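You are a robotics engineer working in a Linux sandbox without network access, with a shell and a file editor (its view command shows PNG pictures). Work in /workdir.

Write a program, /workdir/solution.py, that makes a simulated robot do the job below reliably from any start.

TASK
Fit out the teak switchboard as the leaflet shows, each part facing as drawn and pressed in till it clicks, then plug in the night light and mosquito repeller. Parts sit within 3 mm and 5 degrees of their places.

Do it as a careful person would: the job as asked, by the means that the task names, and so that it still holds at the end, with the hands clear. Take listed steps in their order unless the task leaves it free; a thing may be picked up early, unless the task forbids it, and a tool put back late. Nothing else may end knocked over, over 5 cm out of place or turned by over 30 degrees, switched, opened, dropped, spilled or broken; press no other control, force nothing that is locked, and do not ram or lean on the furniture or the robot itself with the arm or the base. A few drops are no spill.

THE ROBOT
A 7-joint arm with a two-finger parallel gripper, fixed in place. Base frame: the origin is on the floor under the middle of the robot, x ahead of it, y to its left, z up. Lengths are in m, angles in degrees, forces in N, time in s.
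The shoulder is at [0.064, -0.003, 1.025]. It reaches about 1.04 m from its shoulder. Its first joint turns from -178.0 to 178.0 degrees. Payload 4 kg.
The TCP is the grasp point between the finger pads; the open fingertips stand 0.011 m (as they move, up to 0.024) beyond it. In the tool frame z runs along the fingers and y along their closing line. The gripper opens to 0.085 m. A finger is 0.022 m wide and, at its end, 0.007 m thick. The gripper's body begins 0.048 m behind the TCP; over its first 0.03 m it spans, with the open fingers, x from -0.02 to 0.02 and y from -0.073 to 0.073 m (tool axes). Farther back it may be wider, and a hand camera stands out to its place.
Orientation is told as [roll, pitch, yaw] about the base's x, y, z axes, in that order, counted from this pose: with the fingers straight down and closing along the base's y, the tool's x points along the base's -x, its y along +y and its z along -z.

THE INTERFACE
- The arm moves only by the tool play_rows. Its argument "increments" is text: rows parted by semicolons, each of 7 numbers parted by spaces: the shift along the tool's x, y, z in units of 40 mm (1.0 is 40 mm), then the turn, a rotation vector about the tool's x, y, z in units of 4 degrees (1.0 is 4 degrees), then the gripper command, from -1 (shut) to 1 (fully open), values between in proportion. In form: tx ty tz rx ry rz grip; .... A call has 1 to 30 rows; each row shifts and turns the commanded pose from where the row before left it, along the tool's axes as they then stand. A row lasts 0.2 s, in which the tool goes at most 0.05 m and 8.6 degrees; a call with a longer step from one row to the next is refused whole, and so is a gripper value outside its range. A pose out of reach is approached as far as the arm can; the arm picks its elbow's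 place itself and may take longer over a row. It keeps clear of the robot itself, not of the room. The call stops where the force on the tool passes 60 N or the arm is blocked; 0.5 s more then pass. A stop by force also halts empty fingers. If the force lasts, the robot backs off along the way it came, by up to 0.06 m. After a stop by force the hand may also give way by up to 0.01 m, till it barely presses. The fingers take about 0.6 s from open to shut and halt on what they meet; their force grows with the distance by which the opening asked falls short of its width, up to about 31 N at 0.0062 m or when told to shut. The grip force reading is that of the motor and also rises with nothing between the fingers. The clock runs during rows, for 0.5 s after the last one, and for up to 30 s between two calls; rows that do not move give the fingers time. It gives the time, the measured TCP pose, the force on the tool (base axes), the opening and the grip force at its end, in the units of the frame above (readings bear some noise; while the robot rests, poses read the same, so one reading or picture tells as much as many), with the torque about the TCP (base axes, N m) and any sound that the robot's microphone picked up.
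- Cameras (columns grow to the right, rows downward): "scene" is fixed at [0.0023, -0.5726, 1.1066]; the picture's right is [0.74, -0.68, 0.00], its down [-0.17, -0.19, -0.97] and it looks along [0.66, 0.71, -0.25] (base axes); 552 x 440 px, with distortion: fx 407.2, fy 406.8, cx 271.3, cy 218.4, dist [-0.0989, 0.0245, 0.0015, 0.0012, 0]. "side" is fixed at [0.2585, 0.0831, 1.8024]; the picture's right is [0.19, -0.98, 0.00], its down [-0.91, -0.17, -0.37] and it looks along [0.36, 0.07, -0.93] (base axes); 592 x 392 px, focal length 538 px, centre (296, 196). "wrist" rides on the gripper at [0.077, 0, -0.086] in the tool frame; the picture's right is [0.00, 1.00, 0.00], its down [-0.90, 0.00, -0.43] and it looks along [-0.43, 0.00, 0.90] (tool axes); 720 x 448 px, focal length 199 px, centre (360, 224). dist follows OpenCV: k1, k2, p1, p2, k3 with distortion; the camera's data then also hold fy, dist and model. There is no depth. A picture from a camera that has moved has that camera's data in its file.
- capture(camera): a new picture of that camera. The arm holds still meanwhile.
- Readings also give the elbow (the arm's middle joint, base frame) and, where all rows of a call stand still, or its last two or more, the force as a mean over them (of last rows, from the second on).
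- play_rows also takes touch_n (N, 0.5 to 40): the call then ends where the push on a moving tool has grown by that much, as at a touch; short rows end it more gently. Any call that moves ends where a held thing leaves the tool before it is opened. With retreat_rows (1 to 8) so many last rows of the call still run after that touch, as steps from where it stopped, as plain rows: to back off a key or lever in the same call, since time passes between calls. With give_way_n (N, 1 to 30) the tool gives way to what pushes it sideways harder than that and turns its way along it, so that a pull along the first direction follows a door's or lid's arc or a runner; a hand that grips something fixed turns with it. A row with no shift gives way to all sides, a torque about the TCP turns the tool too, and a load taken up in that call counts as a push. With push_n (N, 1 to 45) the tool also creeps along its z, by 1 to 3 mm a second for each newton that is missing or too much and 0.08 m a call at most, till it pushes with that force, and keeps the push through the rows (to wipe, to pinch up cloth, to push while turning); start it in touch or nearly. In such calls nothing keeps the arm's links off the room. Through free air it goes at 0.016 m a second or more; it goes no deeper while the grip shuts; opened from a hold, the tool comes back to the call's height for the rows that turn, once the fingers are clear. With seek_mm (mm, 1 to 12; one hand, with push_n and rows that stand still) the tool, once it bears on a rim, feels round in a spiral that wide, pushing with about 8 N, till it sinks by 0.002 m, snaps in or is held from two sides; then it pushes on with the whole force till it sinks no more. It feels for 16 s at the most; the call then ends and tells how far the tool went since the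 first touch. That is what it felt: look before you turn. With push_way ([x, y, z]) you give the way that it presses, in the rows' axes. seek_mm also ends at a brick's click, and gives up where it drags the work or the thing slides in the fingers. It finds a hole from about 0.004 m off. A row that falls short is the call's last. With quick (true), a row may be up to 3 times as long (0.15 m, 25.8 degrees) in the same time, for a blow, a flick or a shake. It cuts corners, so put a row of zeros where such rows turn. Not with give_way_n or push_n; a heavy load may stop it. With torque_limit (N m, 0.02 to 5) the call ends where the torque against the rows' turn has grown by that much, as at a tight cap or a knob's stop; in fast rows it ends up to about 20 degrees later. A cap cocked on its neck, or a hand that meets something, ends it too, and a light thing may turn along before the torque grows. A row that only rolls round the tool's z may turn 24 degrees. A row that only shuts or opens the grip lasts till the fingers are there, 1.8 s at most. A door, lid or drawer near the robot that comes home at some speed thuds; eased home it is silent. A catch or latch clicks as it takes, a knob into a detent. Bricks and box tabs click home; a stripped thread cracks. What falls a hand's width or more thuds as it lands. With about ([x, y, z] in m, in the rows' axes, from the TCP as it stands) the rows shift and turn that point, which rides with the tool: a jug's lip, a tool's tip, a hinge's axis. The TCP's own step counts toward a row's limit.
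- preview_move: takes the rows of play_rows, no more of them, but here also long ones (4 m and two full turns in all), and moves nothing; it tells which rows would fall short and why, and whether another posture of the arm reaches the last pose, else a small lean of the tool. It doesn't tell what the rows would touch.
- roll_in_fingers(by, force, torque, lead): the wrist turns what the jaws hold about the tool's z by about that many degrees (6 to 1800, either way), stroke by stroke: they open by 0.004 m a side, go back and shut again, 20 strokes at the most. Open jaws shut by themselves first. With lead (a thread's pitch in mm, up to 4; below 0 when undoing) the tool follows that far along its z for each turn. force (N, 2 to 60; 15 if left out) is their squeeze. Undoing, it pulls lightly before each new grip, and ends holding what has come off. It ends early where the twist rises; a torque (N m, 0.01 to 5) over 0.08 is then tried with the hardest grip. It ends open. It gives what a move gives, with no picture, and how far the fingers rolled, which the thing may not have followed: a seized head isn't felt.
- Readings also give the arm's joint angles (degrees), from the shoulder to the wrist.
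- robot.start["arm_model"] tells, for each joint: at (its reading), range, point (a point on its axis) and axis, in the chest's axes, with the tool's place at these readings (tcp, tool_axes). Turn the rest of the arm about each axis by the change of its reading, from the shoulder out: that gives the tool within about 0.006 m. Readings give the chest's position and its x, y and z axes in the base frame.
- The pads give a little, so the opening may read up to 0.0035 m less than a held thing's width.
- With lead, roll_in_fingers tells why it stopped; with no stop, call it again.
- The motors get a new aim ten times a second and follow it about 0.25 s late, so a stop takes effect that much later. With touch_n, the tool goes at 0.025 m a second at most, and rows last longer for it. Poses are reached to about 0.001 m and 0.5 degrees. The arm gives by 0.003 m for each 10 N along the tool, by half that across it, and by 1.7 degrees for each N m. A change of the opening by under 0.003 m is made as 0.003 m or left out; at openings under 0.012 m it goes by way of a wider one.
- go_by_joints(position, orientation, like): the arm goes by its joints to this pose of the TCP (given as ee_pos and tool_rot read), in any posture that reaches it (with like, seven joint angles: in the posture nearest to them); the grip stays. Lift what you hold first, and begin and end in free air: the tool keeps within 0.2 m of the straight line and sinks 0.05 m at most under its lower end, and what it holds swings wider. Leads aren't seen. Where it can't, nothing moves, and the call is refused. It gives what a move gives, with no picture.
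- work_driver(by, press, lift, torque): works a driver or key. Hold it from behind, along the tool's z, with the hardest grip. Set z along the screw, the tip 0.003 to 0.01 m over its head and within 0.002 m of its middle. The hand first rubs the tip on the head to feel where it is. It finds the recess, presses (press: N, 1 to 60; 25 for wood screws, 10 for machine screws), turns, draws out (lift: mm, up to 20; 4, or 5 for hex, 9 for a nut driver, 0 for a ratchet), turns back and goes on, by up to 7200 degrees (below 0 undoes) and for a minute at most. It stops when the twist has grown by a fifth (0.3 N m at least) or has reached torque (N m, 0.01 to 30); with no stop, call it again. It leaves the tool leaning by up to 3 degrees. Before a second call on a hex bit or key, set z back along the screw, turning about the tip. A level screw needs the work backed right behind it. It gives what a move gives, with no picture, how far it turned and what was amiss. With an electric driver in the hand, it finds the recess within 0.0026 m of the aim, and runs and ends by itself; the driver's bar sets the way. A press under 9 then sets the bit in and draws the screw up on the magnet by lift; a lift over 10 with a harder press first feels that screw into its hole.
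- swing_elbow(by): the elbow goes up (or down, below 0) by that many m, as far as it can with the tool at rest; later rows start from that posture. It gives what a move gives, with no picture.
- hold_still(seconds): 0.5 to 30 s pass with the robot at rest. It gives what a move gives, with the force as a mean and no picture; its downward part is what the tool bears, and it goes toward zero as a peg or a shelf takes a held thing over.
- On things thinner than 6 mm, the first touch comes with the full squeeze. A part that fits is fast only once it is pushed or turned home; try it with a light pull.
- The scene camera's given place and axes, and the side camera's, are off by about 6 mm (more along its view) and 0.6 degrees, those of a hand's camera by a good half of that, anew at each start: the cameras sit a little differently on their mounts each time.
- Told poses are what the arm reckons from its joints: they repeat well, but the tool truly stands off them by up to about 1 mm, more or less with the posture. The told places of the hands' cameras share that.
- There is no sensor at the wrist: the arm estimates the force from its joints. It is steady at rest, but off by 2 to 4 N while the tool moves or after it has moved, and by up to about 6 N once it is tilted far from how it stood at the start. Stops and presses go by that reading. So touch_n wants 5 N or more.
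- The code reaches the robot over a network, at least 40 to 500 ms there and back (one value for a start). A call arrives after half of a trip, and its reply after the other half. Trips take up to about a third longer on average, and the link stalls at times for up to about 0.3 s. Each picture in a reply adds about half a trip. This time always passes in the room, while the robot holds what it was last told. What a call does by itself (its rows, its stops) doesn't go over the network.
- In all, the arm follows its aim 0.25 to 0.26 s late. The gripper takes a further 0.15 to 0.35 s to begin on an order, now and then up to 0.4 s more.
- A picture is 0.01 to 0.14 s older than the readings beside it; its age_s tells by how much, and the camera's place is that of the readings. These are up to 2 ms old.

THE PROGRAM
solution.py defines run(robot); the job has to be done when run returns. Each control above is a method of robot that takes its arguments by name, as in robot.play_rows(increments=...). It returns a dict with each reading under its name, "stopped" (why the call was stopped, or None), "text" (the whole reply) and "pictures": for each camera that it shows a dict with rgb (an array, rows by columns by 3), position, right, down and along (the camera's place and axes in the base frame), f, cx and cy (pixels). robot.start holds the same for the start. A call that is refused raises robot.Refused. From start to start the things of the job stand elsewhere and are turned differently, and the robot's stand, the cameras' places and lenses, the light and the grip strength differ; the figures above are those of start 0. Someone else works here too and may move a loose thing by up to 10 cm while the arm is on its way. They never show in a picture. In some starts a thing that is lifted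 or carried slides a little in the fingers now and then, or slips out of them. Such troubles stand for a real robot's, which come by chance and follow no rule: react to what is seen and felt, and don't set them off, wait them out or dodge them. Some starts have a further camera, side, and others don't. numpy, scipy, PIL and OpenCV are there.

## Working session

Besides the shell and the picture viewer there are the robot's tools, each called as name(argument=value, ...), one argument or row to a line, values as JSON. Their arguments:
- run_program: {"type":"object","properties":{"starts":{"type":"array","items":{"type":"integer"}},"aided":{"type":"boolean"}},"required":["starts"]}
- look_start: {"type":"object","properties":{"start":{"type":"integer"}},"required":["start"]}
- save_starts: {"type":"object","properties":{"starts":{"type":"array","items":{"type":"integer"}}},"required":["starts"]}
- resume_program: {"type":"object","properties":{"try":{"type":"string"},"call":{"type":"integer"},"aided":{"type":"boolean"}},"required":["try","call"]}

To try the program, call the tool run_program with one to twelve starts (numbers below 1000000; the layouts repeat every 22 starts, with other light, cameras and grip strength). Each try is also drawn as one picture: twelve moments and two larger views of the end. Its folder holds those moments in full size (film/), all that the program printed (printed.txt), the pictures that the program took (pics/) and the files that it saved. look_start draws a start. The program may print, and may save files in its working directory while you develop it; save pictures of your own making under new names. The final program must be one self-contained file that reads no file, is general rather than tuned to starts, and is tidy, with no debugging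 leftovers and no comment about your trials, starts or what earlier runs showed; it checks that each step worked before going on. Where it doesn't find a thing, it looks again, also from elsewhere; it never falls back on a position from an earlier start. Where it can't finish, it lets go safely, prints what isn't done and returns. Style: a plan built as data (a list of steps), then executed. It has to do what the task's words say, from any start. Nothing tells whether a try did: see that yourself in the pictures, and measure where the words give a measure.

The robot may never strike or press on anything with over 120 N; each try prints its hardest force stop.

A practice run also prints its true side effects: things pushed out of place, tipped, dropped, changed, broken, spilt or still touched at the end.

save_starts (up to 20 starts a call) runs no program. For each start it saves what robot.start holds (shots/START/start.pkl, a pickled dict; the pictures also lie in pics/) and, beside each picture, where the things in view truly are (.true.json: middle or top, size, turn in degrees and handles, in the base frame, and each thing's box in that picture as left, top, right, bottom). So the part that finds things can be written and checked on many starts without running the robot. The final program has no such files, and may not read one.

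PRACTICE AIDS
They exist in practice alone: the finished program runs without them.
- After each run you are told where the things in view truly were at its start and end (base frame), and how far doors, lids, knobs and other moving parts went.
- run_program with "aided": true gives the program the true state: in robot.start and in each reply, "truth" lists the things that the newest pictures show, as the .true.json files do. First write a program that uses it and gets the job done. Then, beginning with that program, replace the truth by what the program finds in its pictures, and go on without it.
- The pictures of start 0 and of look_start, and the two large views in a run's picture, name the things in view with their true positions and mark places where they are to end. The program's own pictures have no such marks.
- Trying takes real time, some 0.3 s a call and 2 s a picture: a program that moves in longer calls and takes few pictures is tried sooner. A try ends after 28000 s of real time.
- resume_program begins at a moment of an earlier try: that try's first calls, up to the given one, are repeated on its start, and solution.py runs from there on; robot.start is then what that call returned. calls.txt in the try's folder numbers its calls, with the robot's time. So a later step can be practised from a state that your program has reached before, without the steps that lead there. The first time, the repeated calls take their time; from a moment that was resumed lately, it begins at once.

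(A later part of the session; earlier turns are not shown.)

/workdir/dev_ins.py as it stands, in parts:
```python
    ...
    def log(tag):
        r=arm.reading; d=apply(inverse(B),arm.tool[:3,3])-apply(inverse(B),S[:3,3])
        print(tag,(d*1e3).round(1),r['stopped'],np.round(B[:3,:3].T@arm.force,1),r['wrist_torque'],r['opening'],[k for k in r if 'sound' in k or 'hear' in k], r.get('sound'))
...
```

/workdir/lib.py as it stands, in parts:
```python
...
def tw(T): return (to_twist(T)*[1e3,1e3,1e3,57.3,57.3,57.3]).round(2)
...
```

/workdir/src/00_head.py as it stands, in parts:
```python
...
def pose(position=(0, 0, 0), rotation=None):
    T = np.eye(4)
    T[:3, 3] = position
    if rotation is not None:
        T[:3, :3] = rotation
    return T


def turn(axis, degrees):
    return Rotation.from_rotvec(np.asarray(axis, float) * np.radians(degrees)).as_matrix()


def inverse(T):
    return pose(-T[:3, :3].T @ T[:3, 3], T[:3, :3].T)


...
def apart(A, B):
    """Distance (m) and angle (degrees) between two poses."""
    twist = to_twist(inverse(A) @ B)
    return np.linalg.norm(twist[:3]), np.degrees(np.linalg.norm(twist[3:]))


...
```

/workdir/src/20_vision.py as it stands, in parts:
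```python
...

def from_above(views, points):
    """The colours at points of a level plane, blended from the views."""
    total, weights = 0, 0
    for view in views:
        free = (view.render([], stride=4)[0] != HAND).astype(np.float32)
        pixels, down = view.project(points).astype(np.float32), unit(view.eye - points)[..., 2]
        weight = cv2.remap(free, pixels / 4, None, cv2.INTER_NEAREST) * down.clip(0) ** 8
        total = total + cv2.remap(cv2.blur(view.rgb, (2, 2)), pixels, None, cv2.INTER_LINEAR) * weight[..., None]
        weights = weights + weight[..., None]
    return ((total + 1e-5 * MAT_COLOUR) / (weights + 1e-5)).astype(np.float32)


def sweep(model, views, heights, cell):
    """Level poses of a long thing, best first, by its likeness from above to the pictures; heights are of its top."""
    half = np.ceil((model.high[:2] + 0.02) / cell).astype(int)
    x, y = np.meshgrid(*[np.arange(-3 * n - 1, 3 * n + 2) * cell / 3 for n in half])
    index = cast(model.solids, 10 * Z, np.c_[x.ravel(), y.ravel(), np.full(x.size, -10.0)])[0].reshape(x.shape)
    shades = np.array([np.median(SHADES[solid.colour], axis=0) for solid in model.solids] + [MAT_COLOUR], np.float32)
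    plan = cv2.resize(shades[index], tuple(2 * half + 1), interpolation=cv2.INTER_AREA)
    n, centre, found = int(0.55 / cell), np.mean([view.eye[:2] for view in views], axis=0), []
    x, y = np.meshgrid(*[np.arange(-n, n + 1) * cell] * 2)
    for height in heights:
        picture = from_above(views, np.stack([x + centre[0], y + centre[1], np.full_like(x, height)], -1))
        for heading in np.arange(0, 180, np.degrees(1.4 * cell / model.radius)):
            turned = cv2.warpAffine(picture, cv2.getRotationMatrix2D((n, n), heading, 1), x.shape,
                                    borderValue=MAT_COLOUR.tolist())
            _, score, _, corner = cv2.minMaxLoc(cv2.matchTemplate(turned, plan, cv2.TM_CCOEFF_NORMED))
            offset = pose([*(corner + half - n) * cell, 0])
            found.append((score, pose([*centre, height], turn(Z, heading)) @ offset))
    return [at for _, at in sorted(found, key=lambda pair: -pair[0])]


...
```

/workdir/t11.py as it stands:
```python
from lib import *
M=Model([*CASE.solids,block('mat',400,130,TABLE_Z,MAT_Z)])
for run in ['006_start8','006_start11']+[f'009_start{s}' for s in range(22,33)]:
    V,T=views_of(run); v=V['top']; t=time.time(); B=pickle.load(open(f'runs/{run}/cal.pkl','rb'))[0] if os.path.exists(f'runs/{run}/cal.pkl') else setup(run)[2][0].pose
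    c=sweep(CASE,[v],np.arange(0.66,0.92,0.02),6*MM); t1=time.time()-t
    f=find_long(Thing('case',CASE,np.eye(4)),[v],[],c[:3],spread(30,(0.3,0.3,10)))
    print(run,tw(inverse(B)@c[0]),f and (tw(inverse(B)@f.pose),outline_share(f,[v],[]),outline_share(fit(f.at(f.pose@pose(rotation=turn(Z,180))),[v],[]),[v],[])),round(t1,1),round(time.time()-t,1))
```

View /workdir/v/a.png

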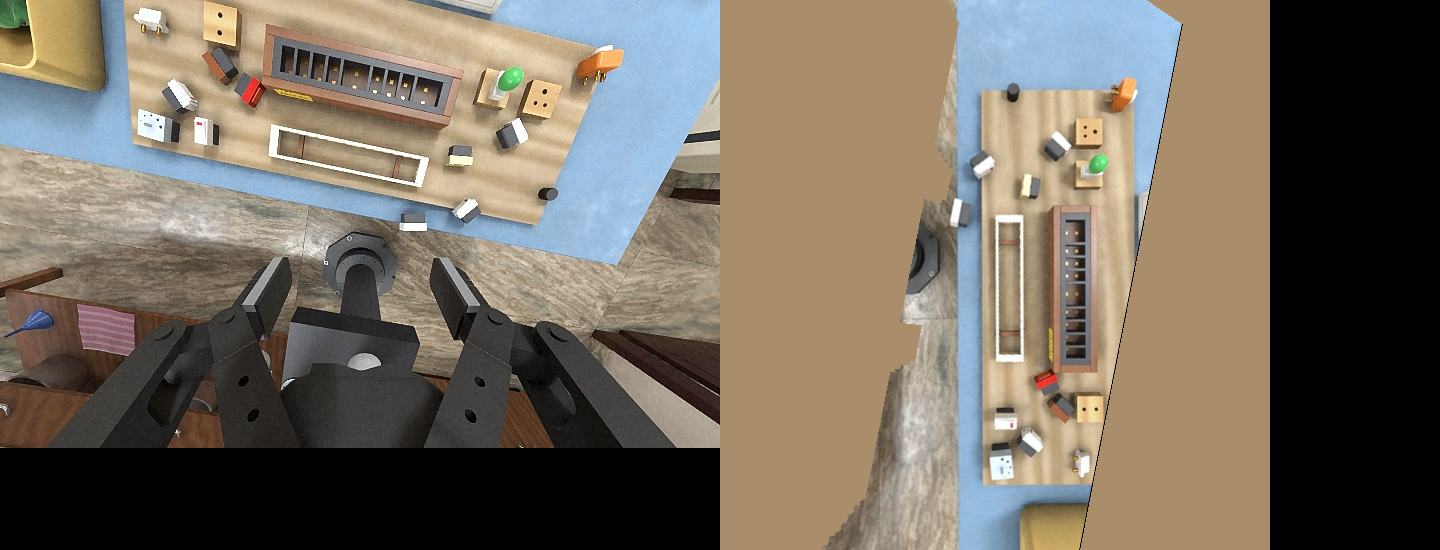

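```bash
cd /workdir && python3 - <<'EOF'
s=open('src/20_vision.py').read()
s=s.replace('''    """Level poses of a long thing, best first, by its likeness from above to the pictures; heights are of its top."""''','''    """For each height of its top, the level pose at which a long thing seen from above is most like the pictures."""''')
s=s.replace('''        picture = from_above(views, np.stack([x + centre[0], y + centre[1], np.full_like(x, height)], -1))
''','''        picture, best = from_above(views, np.stack([x + centre[0], y + centre[1], np.full_like(x, height)], -1)), []
''')
s=s.replace('''            offset = pose([*(corner + half - n) * cell, 0])
            found.append((score, pose([*centre, height], turn(Z, heading)) @ offset))
    return [at for _, at in sorted(found, key=lambda pair: -pair[0])]''','''            best.append((score, heading, *(corner + half - n) * cell))
        _, heading, along, across = max(best)
        found.append(pose([*centre, height], turn(Z, heading)) @ pose([along, across, -model.solids[0].points[:, 2].max()]))
    return found''')
open('src/20_vision.py','w').write(s)
s=open('t11.py').read()
s=s.replace("c[:3]","c").replace("tw(inverse(B)@c[0])","[int(apart(B,x)[0]*1e3) for x in c]")
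open('t11.py','w').write(s)
EOF
export OMP_NUM_THREADS=1 OPENBLAS_NUM_THREADS=1; python3 t11.py | sed 's/np.float64//g'
```

```text
006_start8 [142, 121, 97, 79, 52, 31, 11, 9, 32, 52, 69, 90, 109] (array([ 1.09,  4.32, -2.4 ,  0.03,  0.  ,  0.2 ]), (0.9850107066381156), (0.9473118279569892)) 6.3 8.8
006_start11 [139, 118, 95, 71, 51, 33, 12, 11, 31, 54, 77, 101, 113] (array([ 2.91, -2.19, -4.76, -0.01, -0.18,  0.19]), (0.9956188389923329), (0.944078947368421)) 6.3 8.9
009_start22 [154, 133, 109, 82, 61, 40, 453, 9, 429, 56, 85, 103, 125] (array([ 1.66, -0.45,  1.1 ,  0.23, -0.13, -0.22]), (0.935672514619883), (0.9085580304806565)) 4.5 6.6
009_start23 [157, 133, 109, 91, 58, 37, 13, 9, 31, 56, 75, 99, 119] (array([-1.05,  1.4 ,  0.28,  0.25, -0.01, -0.25]), (0.944920440636475), (0.8907975460122699)) 5.4 7.5
009_start24 [138, 115, 96, 71, 51, 31, 12, 10, 31, 56, 77, 100, 112] (array([ 3.41,  0.2 ,  1.41,  0.  , -0.03,  0.45]), (0.9811066126855601), (0.9501347708894878)) 4.5 6.4
009_start25 [140, 117, 98, 71, 51, 33, 13, 11, 32, 51, 72, 91, 113] (array([-1.72, -4.57, -2.26,  0.16,  0.09, -0.02]), (0.9590488771466315), (0.9141347424042272)) 4.4 5.9
009_start26 [145, 124, 100, 85, 498, 492, 14, 9, 30, 52, 72, 93, 120] (array([-0.21,  1.35,  5.79,  0.18, -0.02,  0.08]), (0.9484662576687116), (0.8886168910648715)) 5.0 6.5
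009_start27 [166, 127, 105, 571, 60, 555, 20, 501, 488, 478, 77, 98, 122] None 4.5 6.0
009_start28 [142, 119, 101, 75, 59, 38, 14, 10, 33, 54, 73, 93, 114] (array([ 0.49, -0.24, -3.45,  0.17,  0.02, -0.05]), (0.9559193954659949), (0.9006289308176101)) 6.2 7.7
009_start29 [157, 136, 115, 520, 509, 503, 490, 480, 464, 466, 451, 436, 120] None 5.0 6.3
009_start30 [186, 153, 128, 97, 72, 46, 18, 11, 37, 56, 79, 103, 727] (array([-2.2 ,  2.23,  0.21,  0.17,  0.13, -0.04]), (0.911651728553137), (0.8363171355498721)) 4.4 6.0
009_start31 [164, 137, 311, 543, 537, 529, 22, 14, 29, 51, 72, 93, 114] (array([ 1.53,  2.58,  6.34,  0.28, -0.25,  0.26]), (0.9592088998763906), (0.8853267570900123)) 6.3 8.4
009_start32 [135, 115, 105, 72, 54, 33, 12, 11, 29, 51, 72, 92, 114] (array([ 0.89, -0.81, -1.15,  0.16, -0.18,  0.25]), (0.9632063074901446), (0.9185282522996058)) 6.2 8.4
```

```bash
cd /workdir && python3 - <<'EOF'
s=open('src/20_vision.py').read()
s=s.replace('''def from_above(views, points):''','''def tints(rgb):
    """Lightness, redness and blueness, on scales that a change of light only shifts."""
    red, green, blue = np.moveaxis(np.log(np.asarray(rgb, np.float32) + 30), -1, 0)
    return np.stack([green, 4 * (red - green), 2 * (blue - green)], axis=-1)


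def from_above(views, points):''')
s=s.replace("return ((total + 1e-5 * MAT_COLOUR) / (weights + 1e-5)).astype(np.float32)","return (total + 1e-5 * MAT_COLOUR) / (weights + 1e-5)")
s=s.replace("for solid in model.solids] + [MAT_COLOUR], np.float32)","for solid in model.solids] + [MAT_COLOUR])")
s=s.replace("plan = cv2.resize(shades[index],","plan = cv2.resize(tints(shades)[index],")
s=s.replace("picture, best = from_above(views, np.stack([x + centre[0], y + centre[1], np.full_like(x, height)], -1)), []","picture, best = tints(from_above(views, np.stack([x + centre[0], y + centre[1], 0 * x + height], -1))), []")
s=s.replace("borderValue=MAT_COLOUR.tolist())","borderValue=tints(MAT_COLOUR).tolist())")
s=s.replace("cv2.matchTemplate(turned, plan, cv2.TM_CCOEFF_NORMED))","cv2.matchTemplate(turned + grain, plan, cv2.TM_CCOEFF_NORMED))")
s=s.replace("    for height in heights:\n        picture","    grain = np.random.default_rng(0).normal(0, 0.05, (*x.shape, 3)).astype(np.float32)\n    for height in heights:\n        picture")
open('src/20_vision.py','w').write(s)
EOF
export OMP_NUM_THREADS=1 OPENBLAS_NUM_THREADS=1; python3 t11.py | sed 's/np.float64//g' | cut -c1-150
```

```text
006_start8 [142, 122, 97, 77, 53, 32, 11, 9, 31, 55, 78, 99, 112] (array([ 1.09,  4.32, -2.38,  0.02,  0.  ,  0.2 ]), (0.9850107066381156), (0.9473118
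006_start11 [139, 119, 95, 77, 54, 31, 12, 11, 34, 52, 75, 96, 119] (array([ 2.9 , -2.19, -4.75, -0.01, -0.18,  0.19]), (0.9956188389923329), (0.94407
009_start22 [157, 133, 107, 79, 55, 36, 15, 11, 32, 56, 78, 99, 117] (array([ 1.66, -0.46,  1.11,  0.22, -0.14, -0.23]), (0.9368421052631579), (0.9085
009_start23 [159, 135, 109, 88, 59, 35, 11, 10, 33, 60, 84, 93, 130] (array([-1.05,  1.4 ,  0.28,  0.25, -0.  , -0.25]), (0.944920440636475), (0.89066
009_start24 [143, 120, 98, 77, 54, 31, 11, 10, 33, 56, 77, 100, 121] (array([ 3.42,  0.2 ,  1.45,  0.  , -0.03,  0.45]), (0.9824561403508771), (0.9501
009_start25 [141, 117, 98, 76, 53, 32, 13, 30, 52, 52, 73, 94, 115] (array([-1.72, -4.57, -2.27,  0.16,  0.09, -0.02]), (0.9590488771466315), (0.91677
009_start26 [147, 126, 102, 80, 55, 33, 11, 9, 30, 53, 76, 98, 118] (array([-0.21,  1.35,  5.79,  0.18, -0.01,  0.08]), (0.9484662576687116), (0.88861
009_start27 [151, 142, 103, 80, 64, 38, 14, 9, 32, 59, 83, 110, 131] (array([-0.15,  1.27,  1.44,  0.17,  0.01,  0.02]), (0.9), (0.8240190249702735)) 
009_start28 [144, 121, 99, 77, 54, 32, 11, 11, 31, 57, 76, 99, 118] (array([ 0.57, -0.36, -2.76,  0.22, -0.08, -0.06]), (0.9534591194968554), (0.90062
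009_start29 [162, 136, 113, 88, 62, 39, 13, 9, 32, 54, 78, 98, 121] (array([-0.14,  1.39,  6.99,  0.32, -0.07, -0.22]), (0.9206896551724137), (0.89667
009_start30 [186, 157, 128, 101, 72, 42, 15, 10, 39, 65, 76, 123, 147] (array([-1.87,  1.9 ,  0.86,  0.15,  0.05, -0.07]), (0.9118773946360154), (0.83
009_start31 [166, 142, 97, 78, 63, 39, 12, 10, 30, 52, 77, 101, 124] (array([ 1.53,  2.58,  6.31,  0.28, -0.25,  0.26]), (0.9592088998763906), (0.8865
009_start32 [139, 117, 95, 75, 55, 35, 11, 11, 33, 54, 75, 97, 116] (array([ 0.89, -0.8 , -1.13,  0.16, -0.17,  0.25]), (0.961892247043364), (0.918528
```

```bash
cd /workdir; ls; wc -l src/*.py; cat src/00_head.py src/10_solid.py src/12_colour.py
```

```text
cal.pkl
col.pkl
col.py
col2.py
dev_collect.py
dev_ins.py
dim0.py
dim1.py
dim2.py
dv.py
grid.py
gt.pkl
gt.py
leaf.py
lib.py
pics
runs
shots
solution.py
src
start0
t1.py
t10.py
t11.py
t12.py
t2.py
t3.py
t4.py
t5.py
t6.py
t7.py
t8.py
t9.py
tab.py
v
   79 src/00_head.py
   62 src/10_solid.py
   48 src/12_colour.py
  130 src/15_models.py
  442 src/20_vision.py
  138 src/40_arm.py
   37 src/xarm.py
   33 src/xbase.py
  969 total
"""Fit out the teak switchboard as the leaflet shows, then plug in the night light and the mosquito repeller.

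The hand camera finds the board and the loose parts by fitting shape models to its pictures. Each part is
fetched (and laid down and taken anew until it can be held the right way), lined up over its place by sight,
let in, pressed home and checked. The order of the work is the list PLAN at the end of the file.
Models are given in millimetres, all else in metres; poses are 4 x 4 matrices in the robot's base frame.
"""
import itertools
from collections import namedtuple
from functools import cached_property

import cv2
import numpy as np
from scipy.ndimage import gaussian_filter
from scipy.spatial import ConvexHull
from scipy.spatial.transform import Rotation

MM = 0.001
X, Y, Z = np.eye(3)


class Trouble(Exception):
    """Something did not go as meant; the text says what."""


# ---------------------------------------------------------------- poses

def pose(position=(0, 0, 0), rotation=None):
    T = np.eye(4)
    T[:3, 3] = position
    if rotation is not None:
        T[:3, :3] = rotation
    return T


def turn(axis, degrees):
    return Rotation.from_rotvec(np.asarray(axis, float) * np.radians(degrees)).as_matrix()


def inverse(T):
    return pose(-T[:3, :3].T @ T[:3, 3], T[:3, :3].T)


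def apply(T, points):
    return np.asarray(points) @ T[:3, :3].T + T[:3, 3]


def shifted(T, by):
    return pose(by) @ T


def from_twist(twist):
    return pose(twist[:3], Rotation.from_rotvec(twist[3:]).as_matrix())


def to_twist(T):
    return np.r_[T[:3, 3], Rotation.from_matrix(T[:3, :3]).as_rotvec()]


def apart(A, B):
    """Distance (m) and angle (degrees) between two poses."""
    twist = to_twist(inverse(A) @ B)
    return np.linalg.norm(twist[:3]), np.degrees(np.linalg.norm(twist[3:]))


def between(A, B, share):
    return A @ from_twist(to_twist(inverse(A) @ B) * share)


def unit(v):
    return v / np.linalg.norm(v, axis=-1, keepdims=True)


def sphere_points(n):
    k = np.arange(n) + 0.5
    z, a = 1 - 2 * k / n, np.pi * (1 + 5 ** 0.5) * k
    return np.c_[np.sqrt(1 - z * z) * np.cos(a), np.sqrt(1 - z * z) * np.sin(a), z]


# ---------------------------------------------------------------- shapes

class Solid:
    """A convex piece of one colour. A mark is a flat patch on a face: it is seen but takes no room."""

    def __init__(self, colour, points, mark=False, rounding=0.0):
        self.colour, self.mark, self.rounding = colour, mark, rounding * MM
        self.points = np.asarray(points, float) * MM
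        self.planes = np.unique(ConvexHull(self.points).equations.round(7), axis=0)
        low, high = self.points.min(0), self.points.max(0)
        self.middle, self.half = (low + high) / 2, (high - low) / 2

    def moved(self, by):
        return Solid(self.colour, (self.points + by) / MM, self.mark, self.rounding / MM)


def block(colour, width, depth, z0, z1, x=0, y=0, rounding=0, mark=False):
    signs = np.array(list(itertools.product((-1, 1), repeat=3)))
    points = signs * (np.array([width, depth, z1 - z0]) / 2 - rounding)
    if rounding:
        corner = unit(np.array([c for c in itertools.product((0.0, 1.0), repeat=3) if any(c)]))
        points = (points[:, None] + rounding * signs[:, None] * corner).reshape(-1, 3)
    return Solid(colour, points + [x, y, (z0 + z1) / 2], mark, rounding)


def lathe(colour, profile, x=0, y=0, sides=12, mark=False, rounding=0):
    """A round piece from (z, diameter) pairs."""
    a = np.arange(sides) * 2 * np.pi / sides
    rings = [np.c_[x + d / 2 * np.cos(a), y + d / 2 * np.sin(a), np.full(sides, z)] for z, d in profile]
    return Solid(colour, np.vstack(rings), mark, rounding)


def ball(colour, diameter, z):
    return Solid(colour, sphere_points(120) * diameter / 2 + [0, 0, z], rounding=diameter / 2)


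def patch(colour, width, depth, z, x=0, y=0):
    return block(colour, width, depth, z - 0.05, z + 0.05, x, y, mark=True)


def dot(colour, diameter, z, x=0, y=0):
    return lathe(colour, [(z - 0.05, diameter), (z + 0.05, diameter)], x, y, mark=True)


def pin(diameter, x, y):
    return lathe("brass", [(0, diameter), (-11.5, diameter), (-14, diameter / 2)], x, y, sides=8)


def cast(solids, origin, rays):
    """For each ray the index of the first solid that it meets (-1: none) and 1 / its distance in ray lengths."""
    index, nearness, ways = np.full(len(rays), -1), np.zeros(len(rays)), unit(rays)
    for i, solid in enumerate(solids):
        to, gap = solid.middle - origin, solid.planes[:, :3] @ origin + solid.planes[:, 3]
        chosen, front = np.flatnonzero((ways @ to) ** 2 >= to @ to - solid.half @ solid.half), gap > 0
        if len(chosen) and front.any():
            w = (solid.planes[:, :3] / -(gap[:, None] + 1e-12)) @ rays[chosen].T
            enter = w[front].min(0)
            hit = (enter > w[~front].max(0)) & (enter > nearness[chosen])
            index[chosen[hit]], nearness[chosen[hit]] = i, enter[hit]
    return index, nearness


# Each material's shades from deep shadow to gloss, under a light that shows the wooden mat as MAT_COLOUR.
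MAT_COLOUR = np.array([170, 142, 108])
SHADES = {
    "white": [(116, 108, 96), (178, 169, 158), (223, 221, 218), (247, 246, 246), (296, 295, 294)],
    "dark": [(32, 26, 21), (50, 45, 41), (85, 82, 80), (100, 97, 95), (128, 124, 121)],
    "black": [(26, 21, 15), (40, 35, 30), (54, 50, 46), (75, 70, 66), (150, 143, 138)],
    "hole": [(26, 14, 6), (60, 50, 36), (95, 88, 76), (140, 132, 122)],
    "steel": [(110, 108, 104), (155, 155, 154), (205, 200, 196)],
    "red": [(85, 21, 12), (150, 36, 26), (215, 42, 36), (255, 65, 58), (275, 150, 145)],
    "salmon": [(110, 37, 18), (160, 57, 29), (235, 112, 76), (275, 150, 115)],
    "brown": [(62, 36, 20), (100, 60, 38), (155, 88, 58), (168, 102, 72), (215, 180, 165)],
    "yellow": [(112, 92, 56), (175, 152, 98), (222, 208, 148), (255, 244, 180), (285, 278, 225)],
    "blue": [(40, 60, 110), (52, 80, 142), (110, 120, 165)],
    "green": [(43, 87, 41), (68, 142, 68), (88, 186, 92), (125, 220, 128)],
    "orange": [(90, 45, 16), (150, 75, 26), (215, 115, 45), (270, 155, 78), (290, 210, 160)],
    "brass": [(83, 42, 6), (125, 86, 32), (175, 136, 70), (245, 210, 135)],
    "cream": [(100, 80, 53), (170, 150, 112), (220, 208, 175), (255, 248, 220), (295, 288, 258)],
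    "teak": [(58, 36, 21), (105, 68, 45), (148, 100, 73), (175, 128, 102)],
    "grey": [(80, 76, 73), (97, 94, 93), (120, 116, 114)],
    "slot": [(9, 6, 4), (22, 19, 18), (36, 28, 25), (100, 72, 52)],
    "mat": [(75, 60, 44), (135, 110, 83), (165, 138, 105), (182, 152, 117), (212, 180, 141)],
    "pine": [(74, 50, 27), (150, 112, 70), (212, 168, 114), (228, 186, 130), (256, 214, 156)],
    "table": [(70, 80, 90), (118, 138, 153), (135, 158, 177), (168, 192, 214)],
}
COLOURS = [*SHADES, "other", "hand"]
MAT, OTHER, HAND = (COLOURS.index(name) for name in ("mat", "other", "hand"))
LEVELS = 52


def colour_code(rgb):
    return (np.clip(rgb, 0, 255) // 5).astype(np.int32) @ np.array([LEVELS ** 2, LEVELS, 1], np.int32)


def colour_table(mat_colour, cast_doubt=0.015):
    """The log likelihood of each material for each colour code, under the light that gives the mat this colour."""
    rng, rows, count = np.random.default_rng(0), [], 40000
    for shades in map(np.array, SHADES.values()):
        along = rng.uniform(0, len(shades) - 1, count)
        rgb = np.stack([np.interp(along, range(len(shades)), channel) for channel in shades.T], axis=1)
        rgb += rng.normal(size=(count, 3)) * (cast_doubt * rgb + 0.03 * np.ptp(rgb, axis=1, keepdims=True))
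        rgb *= np.exp(rng.normal(0, 0.1, (count, 1))) * mat_colour / MAT_COLOUR
        counts = np.bincount(colour_code(rgb), minlength=LEVELS ** 3).reshape([LEVELS] * 3).astype(np.float32)
        row = (0.9 * gaussian_filter(counts, 0.55) + 0.1 * gaussian_filter(counts, 1.7)).ravel()
        rows.append(row / row.mean())
    rows += [0.3 * np.max(rows, axis=0)] * 2
    return np.log(np.array(rows, np.float32) + 2)
```

```bash
cd /workdir; cat src/15_models.py src/40_arm.py
```

```text
class Model:
    """A rigid thing made of solids; the first solid is the one whose colour gives it away."""

    def __init__(self, solids, symmetry=1, lookalikes=1):
        self.solids = solids
        self.points = np.vstack([s.points for s in solids])
        self.low, self.high = self.points.min(0), self.points.max(0)
        self.middle = (self.low + self.high) / 2
        self.radius = np.linalg.norm(self.points - self.middle, axis=1).max()
        self.colours = sorted({COLOURS.index(s.colour) for s in solids})
        self.details = [COLOURS.index(s.colour) for s in solids if s.mark or s.colour == "brass"]
        self.same = [pose(rotation=turn(Z, 360 * i / symmetry)) for i in range(symmetry)]
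        self.alike = [pose(rotation=turn(Z, 360 * i / lookalikes)) for i in range(lookalikes)]

    @cached_property
    def silhouettes(self):
        """For each of DIRECTIONS: evenly spread surface points seen from there, their colours, the area of each."""
        count, rng = 160, np.random.default_rng(0)
        across = np.linspace(-self.radius, self.radius, 44)
        points, colours, areas = [], [], []
        for direction in DIRECTIONS:
            u = unit(np.cross(direction, [0.3, 0.5, 0.8]))
            eye = self.middle + 0.2 * direction
            rays = (across[:, None, None] * u + across[None, :, None] * np.cross(direction, u)).reshape(-1, 3)
            rays = rays - 0.2 * direction
            index, nearness = cast(self.solids, eye, rays)
            seen = np.flatnonzero(index >= 0)
            chosen = rng.permutation(seen[np.linspace(0, len(seen) - 1, count).astype(int)])
            points.append(eye + rays[chosen] / nearness[chosen, None])
            colours.append([self.colours.index(COLOURS.index(self.solids[i].colour)) for i in index[chosen]])
            areas.append(len(seen) * (across[1] - across[0]) ** 2)
        return np.array(points, np.float32), np.array(colours), np.array(areas)


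DIRECTIONS = sphere_points(300)


def module(colour, width, *details, **turns):
    """A module: its origin is under the middle of its face plate, y is toward the back of the case."""
    body = block("dark", width - 3, 38, -20, 0, rounding=1)
    return Model([block(colour, width, 45, 0, 16, rounding=0.6), body, *details], **turns)


def rocker():
    paddle = [[x, y, z] for x in (-7.6, 7.6) for y in (-17.4, 17.4) for z in (15, 18.3 + 0.09 * y)]
    lamp = [[x, y, z + 0.09 * y] for x in (-4.9, 4.9) for y in (8.7, 14) for z in (18.3, 18.4)]
    return module("white", 23, Solid("white", paddle), Solid("red", lamp, mark=True), lookalikes=2)


def regulator():
    angles = np.radians(np.arange(10, 171, 40))
    steps = [dot("blue", 1.8 + i, 16, -18 * np.cos(a), 18 * np.sin(a)) for i, a in enumerate(angles)]
    return module("white", 47, lathe("steel", [(16, 6), (25, 6), (27, 3)], rounding=2), *steps, lookalikes=4)


MODELS = {
    "rocker": rocker(),
    "fuse module": module("brown", 23, dot("hole", 7, 16, 0, 13), dot("hole", 7, 16, 0, -13), symmetry=2),
    "indicator": module("red", 23, block("salmon", 13.5, 28, 16, 18), symmetry=2),
    "fan regulator": regulator(),
    "two-pin socket": module("yellow", 23, dot("hole", 5.8, 16, 0, 9.5), dot("hole", 5.8, 16, 0, -9.5), symmetry=2),
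    "three-pin socket": module("white", 47, dot("hole", 7.8, 16, 0, 12.5), dot("hole", 5.8, 16, 9.5, -8.5),
                               dot("hole", 5.8, 16, -9.5, -8.5), lookalikes=4),
    "cover frame": Model([block("cream", 312, 6.2, 0, 12, 0, 26.4), block("cream", 312, 6.2, 0, 12, 0, -26.4),
                          block("cream", 15.8, 59, 0, 12, 148.2), block("cream", 15.8, 59, 0, 12, -148.2)], symmetry=2),
    "regulator cap": Model([lathe("black", [(0, 26), (18, 26)], sides=24, rounding=8)], symmetry=12),
    "fuse carrier": Model([block("white", 14, 36, 4, 24, rounding=2), block("white", 20.6, 42, 0, 8, rounding=1.5),
                           pin(5.5, 0, 13), pin(5.5, 0, -13)], symmetry=2),
    "night light": Model([ball("green", 33, 35.5), block("white", 24, 40, 0, 20, rounding=3),
                          pin(4.6, 0, 9.5), pin(4.6, 0, -9.5)], symmetry=2),
    "mosquito repeller": Model([block("orange", 40, 42, 0, 28, rounding=4),
                                lathe("white", [(28, 26), (36, 26)], sides=16, rounding=4), dot("dark", 16, 36),
                                pin(6.6, 0, 12.5), pin(4.6, 9.5, -8.5), pin(4.6, -9.5, -8.5)], lookalikes=4),
}

# The board's origin is the middle of the case's top; x runs from the labelled end along the slots, y to the back.
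SLOT_X = (-128, -102, -76, -50, -12, 26, 52, 78, 116)
MAT_Z, TABLE_Z = -44, -56
CASE = Model([block("teak", 336, 88, MAT_Z, 0, rounding=1), patch("grey", 305, 61.4, 0),
              *(patch("slot", 44.8 if i in (4, 8) else 20.8, 38.8, 0.1, x) for i, x in enumerate(SLOT_X))])
BENCH = Model([block("mat", 880, 340, TABLE_Z, MAT_Z, 0, -20),
               block("table", 1500, 600, TABLE_Z - 30, TABLE_Z, -70, 50),
               *(block("pine", 56, 56, MAT_Z, MAT_Z + 16, x, 42) for x in (-260, 245, 335)),
               *(block("teak", 10, 66, MAT_Z, MAT_Z + 8, x, -130) for x in (-98, 98))])
BASKET = Model([block("other", 260, 400, TABLE_Z, 38, -615, 53, rounding=10)])
LEAFLET = Model([block("other", 490, 30, 0, 325, 0, 15)])
LEAFLET_POSE = pose(np.array([0, 160, TABLE_Z]) * MM, turn(X, -33.5))


def fingertip(opening):
    """How far the fingertips stand beyond the TCP: they swing forward as they shut."""
    return np.sqrt(0.05715 ** 2 - (opening / 2 - 0.005) ** 2) - 0.0327


def hand_boxes(opening):
    """The hand as boxes (x0, x1, y0, y1, z0, z1) in the tool's axes; the first two are the fingers."""
    h, t = opening / 2 / MM, fingertip(opening) / MM
    half = [(-11, 11, h, h + 7.5, t - 38, t), (-14, 14, h, h + 17, t - 52, t - 37), (-20, 20, 0, h + 31, -70, t - 48)]
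    mirrored = [box for x0, x1, y0, y1, z0, z1 in half for box in ((x0, x1, y0, y1, z0, z1), (x0, x1, -y1, -y0, z0, z1))]
    return mirrored + [(-20, 20, -73, 73, -105, -60), (-36, 36, -38, 38, -145, -78), (-55, -36, -24, 24, -120, -82),
                       (62, 99, -18, 18, -114, -79), (36, 82, -46, 46, -165, -138), (-44, 44, -44, 44, -330, -145)]


def hand_model(opening, margin):
    """What of the hand shows in its camera's pictures, grown by a margin (mm)."""
    boxes = hand_boxes(opening)[:8]
    grown = [np.add(box, np.tile([-margin, margin], 3) * (1 if i < 2 else 2)) for i, box in enumerate(boxes)]
    return Model([Solid("hand", list(itertools.product(b[:2], b[2:4], b[4:]))) for b in grown])


class Thing:
    """A model at a pose."""

    def __init__(self, name, model, at):
        self.name, self.model, self.pose = name, model, at

    @property
    def middle(self):
        return apply(self.pose, self.model.middle)

    def at(self, new_pose):
        return Thing(self.name, self.model, new_pose)



def fixtures(bench):
    """What stands fast, given the pose of the mat."""
    return [Thing("bench", BENCH, bench), Thing("basket", BASKET, bench), Thing("leaflet", LEAFLET, bench @ LEAFLET_POSE)]


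# ---------------------------------------------------------------- arm

TOOL_ZERO = np.diag([-1.0, 1.0, -1.0])


def read_pose(reading):
    rotation = Rotation.from_euler("xyz", reading["tool_rot"], degrees=True).as_matrix()
    return pose(reading["ee_pos"], rotation @ TOOL_ZERO)


def aim(heading, lean=0.0):
    """Tool axes: fingers down, the camera on the side of the heading, the fingers leaning that way (degrees)."""
    return turn(Z, heading) @ turn(Y, -lean) @ np.diag([1.0, -1.0, -1.0])


def heading_of(direction):
    return np.degrees(np.arctan2(direction[1], direction[0]))


class Kinematics:
    """The arm's joints, from the model that the robot gives at the start."""

    def __init__(self, start):
        model = start["arm_model"]
        self.zero, self.limits = np.radians(model["at"]), np.radians(model["range"])
        self.points = np.array(model["point"]) + start["chest position"]
        self.axes = unit(np.array(model["axis"]))
        self.cross = np.array([np.cross(np.eye(3), axis) for axis in self.axes])
        self.tool = read_pose(start)
        self.shoulder = self.points[1]
        self.upper = np.linalg.norm(self.points[3] - self.points[1])
        self.fore = np.linalg.norm(self.points[5] - self.points[3])
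        self.hand = np.linalg.norm(self.tool[:3, 3] - self.points[5])

    def forward(self, joints):
        T, points, axes = np.eye(4), [], []
        for point, axis, K, angle in zip(self.points, self.axes, self.cross, joints - self.zero):
            points.append(apply(T, point))
            axes.append(T[:3, :3] @ axis)
            R = np.eye(3) + np.sin(angle) * K + (1 - np.cos(angle)) * K @ K
            T = T @ pose(point - R @ point, R)
        return T @ self.tool, np.array(points), np.array(axes)

    def solve(self, goal):
        """Joints with the elbow up that reach the goal with room to spare, or None."""
        wrist = goal[:3, 3] - self.hand * goal[:3, 2] - self.shoulder
        span = np.linalg.norm(wrist)
        if not 0.275 < span < self.upper + self.fore - 0.006:
            return None
        bend = np.arccos((span ** 2 - self.upper ** 2 - self.fore ** 2) / (2 * self.upper * self.fore))
        swing = np.arctan2(wrist[1], wrist[0])
        lift = np.arccos(wrist[2] / span) - np.arcsin(self.fore * np.sin(bend) / span)
        forearm = Rotation.from_euler("ZY", [swing, lift + bend]).as_matrix()
        finger = forearm.T @ goal[:3, 2]
        roll, pitch = -np.arctan2(finger[1], finger[0]), np.arccos(finger[2])
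        for side in sorted((0, 1), key=lambda s: abs(wrap(roll + s * np.pi))):
            joints = np.array([swing, lift, 0, bend, wrap(roll + side * np.pi), pitch * (1 - 2 * side), 0])
            reached, _, axes = self.forward(joints)
            joints[6] = axes[6] @ to_twist(pose(rotation=goal[:3, :3] @ reached[:3, :3].T))[3:]
            joints = self.polish(joints, goal)
            if joints is not None and np.all(abs(joints - self.limits.mean(1)) < np.ptp(self.limits, axis=1) / 2 - 0.09):
                return joints
        return None

    def polish(self, joints, goal):
        for _ in range(12):
            reached, points, axes = self.forward(joints)
            twist = Rotation.from_matrix(goal[:3, :3] @ reached[:3, :3].T).as_rotvec()
            error = np.r_[goal[:3, 3] - reached[:3, 3], 0.3 * twist]
            if np.linalg.norm(error) < 3e-4:
                return wrap(joints)
            J = np.vstack([np.cross(axes, reached[:3, 3] - points).T, 0.3 * axes.T]) * [1, 1, 0.3, 1, 1, 1, 1]
            joints = joints + J.T @ np.linalg.solve(J @ J.T + 1e-5 * np.eye(6), error) * [1, 1, 0.3, 1, 1, 1, 1]
        return None


def wrap(angle):
    return (angle + np.pi) % (2 * np.pi) - np.pi


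class Arm:
    """The robot's controls in terms of tool poses."""

    def __init__(self, robot):
        self.robot, self.kinematics, self.grip = robot, Kinematics(robot.start), 1.0
        self.take(robot.start)

    def take(self, reading):
        self.reading, self.tool = reading, read_pose(reading)
        self.joints, self.opening = np.radians(reading["joint angles"]), reading["opening"]
        self.force = np.array(reading["contact_force"])
        return reading

    def rows(self, start, goal, step):
        distance, angle = apart(start, goal)
        count = int(max(1, np.ceil(distance / step), np.ceil(angle / min(8.0, 1 + 500 * step))))
        poses = [between(start, goal, i / count) for i in range(count + 1)]
        return [to_twist(inverse(a) @ b) for a, b in zip(poses, poses[1:])]

    def play(self, rows, **options):
        """Play rows of shift and turn; tell whether they were stopped."""
        scale = np.repeat([1 / 0.04, np.degrees(1) / 4], 3)
        lines = [" ".join(f"{v:.5f}" for v in (*(row * scale), self.grip)) for row in rows]
        for first in range(0, len(lines), 30):
            if self.take(self.robot.play_rows(increments="; ".join(lines[first:first + 30]), **options))["stopped"]:
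                return True
        return False

    def glide(self, *goals, step=0.03, rest=1, **options):
        """Go along straight lines; tell whether something stopped the tool."""
        poses = [self.tool, *goals]
        rows = [row for a, b in zip(poses, poses[1:]) for row in self.rows(a, b, step)]
        return self.play(rows + [np.zeros(6)] * rest, **options)

    def settle(self, goal, lift=6 * MM):
        """Come to a pose exactly. The joints stick on tiny moves, so each try comes down from above."""
        for _ in range(3):
            self.glide(shifted(goal, Z * lift), goal, step=2 * MM, rest=2)
            off = goal[:3, 3] - self.tool[:3, 3]
            if np.linalg.norm(off[:2]) < 0.35 * MM and abs(off[2]) < MM and apart(goal, self.tool)[1] < 0.5:
                return

    def swing(self, goal, joints):
        angles = Rotation.from_matrix(goal[:3, :3] @ TOOL_ZERO).as_euler("xyz", degrees=True)
        try:
            self.take(self.robot.go_by_joints(position=goal[:3, 3].tolist(), orientation=angles.tolist(),
                                              like=np.degrees(joints).tolist()))
        except self.robot.Refused:
            self.glide(goal)

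    def open_to(self, opening):
        self.grip = float(np.clip(opening / 0.0425 - 1, -1, 1))
        self.play([np.zeros(6)])

    def rest(self, seconds=0.5):
        self.take(self.robot.hold_still(seconds=seconds))
```

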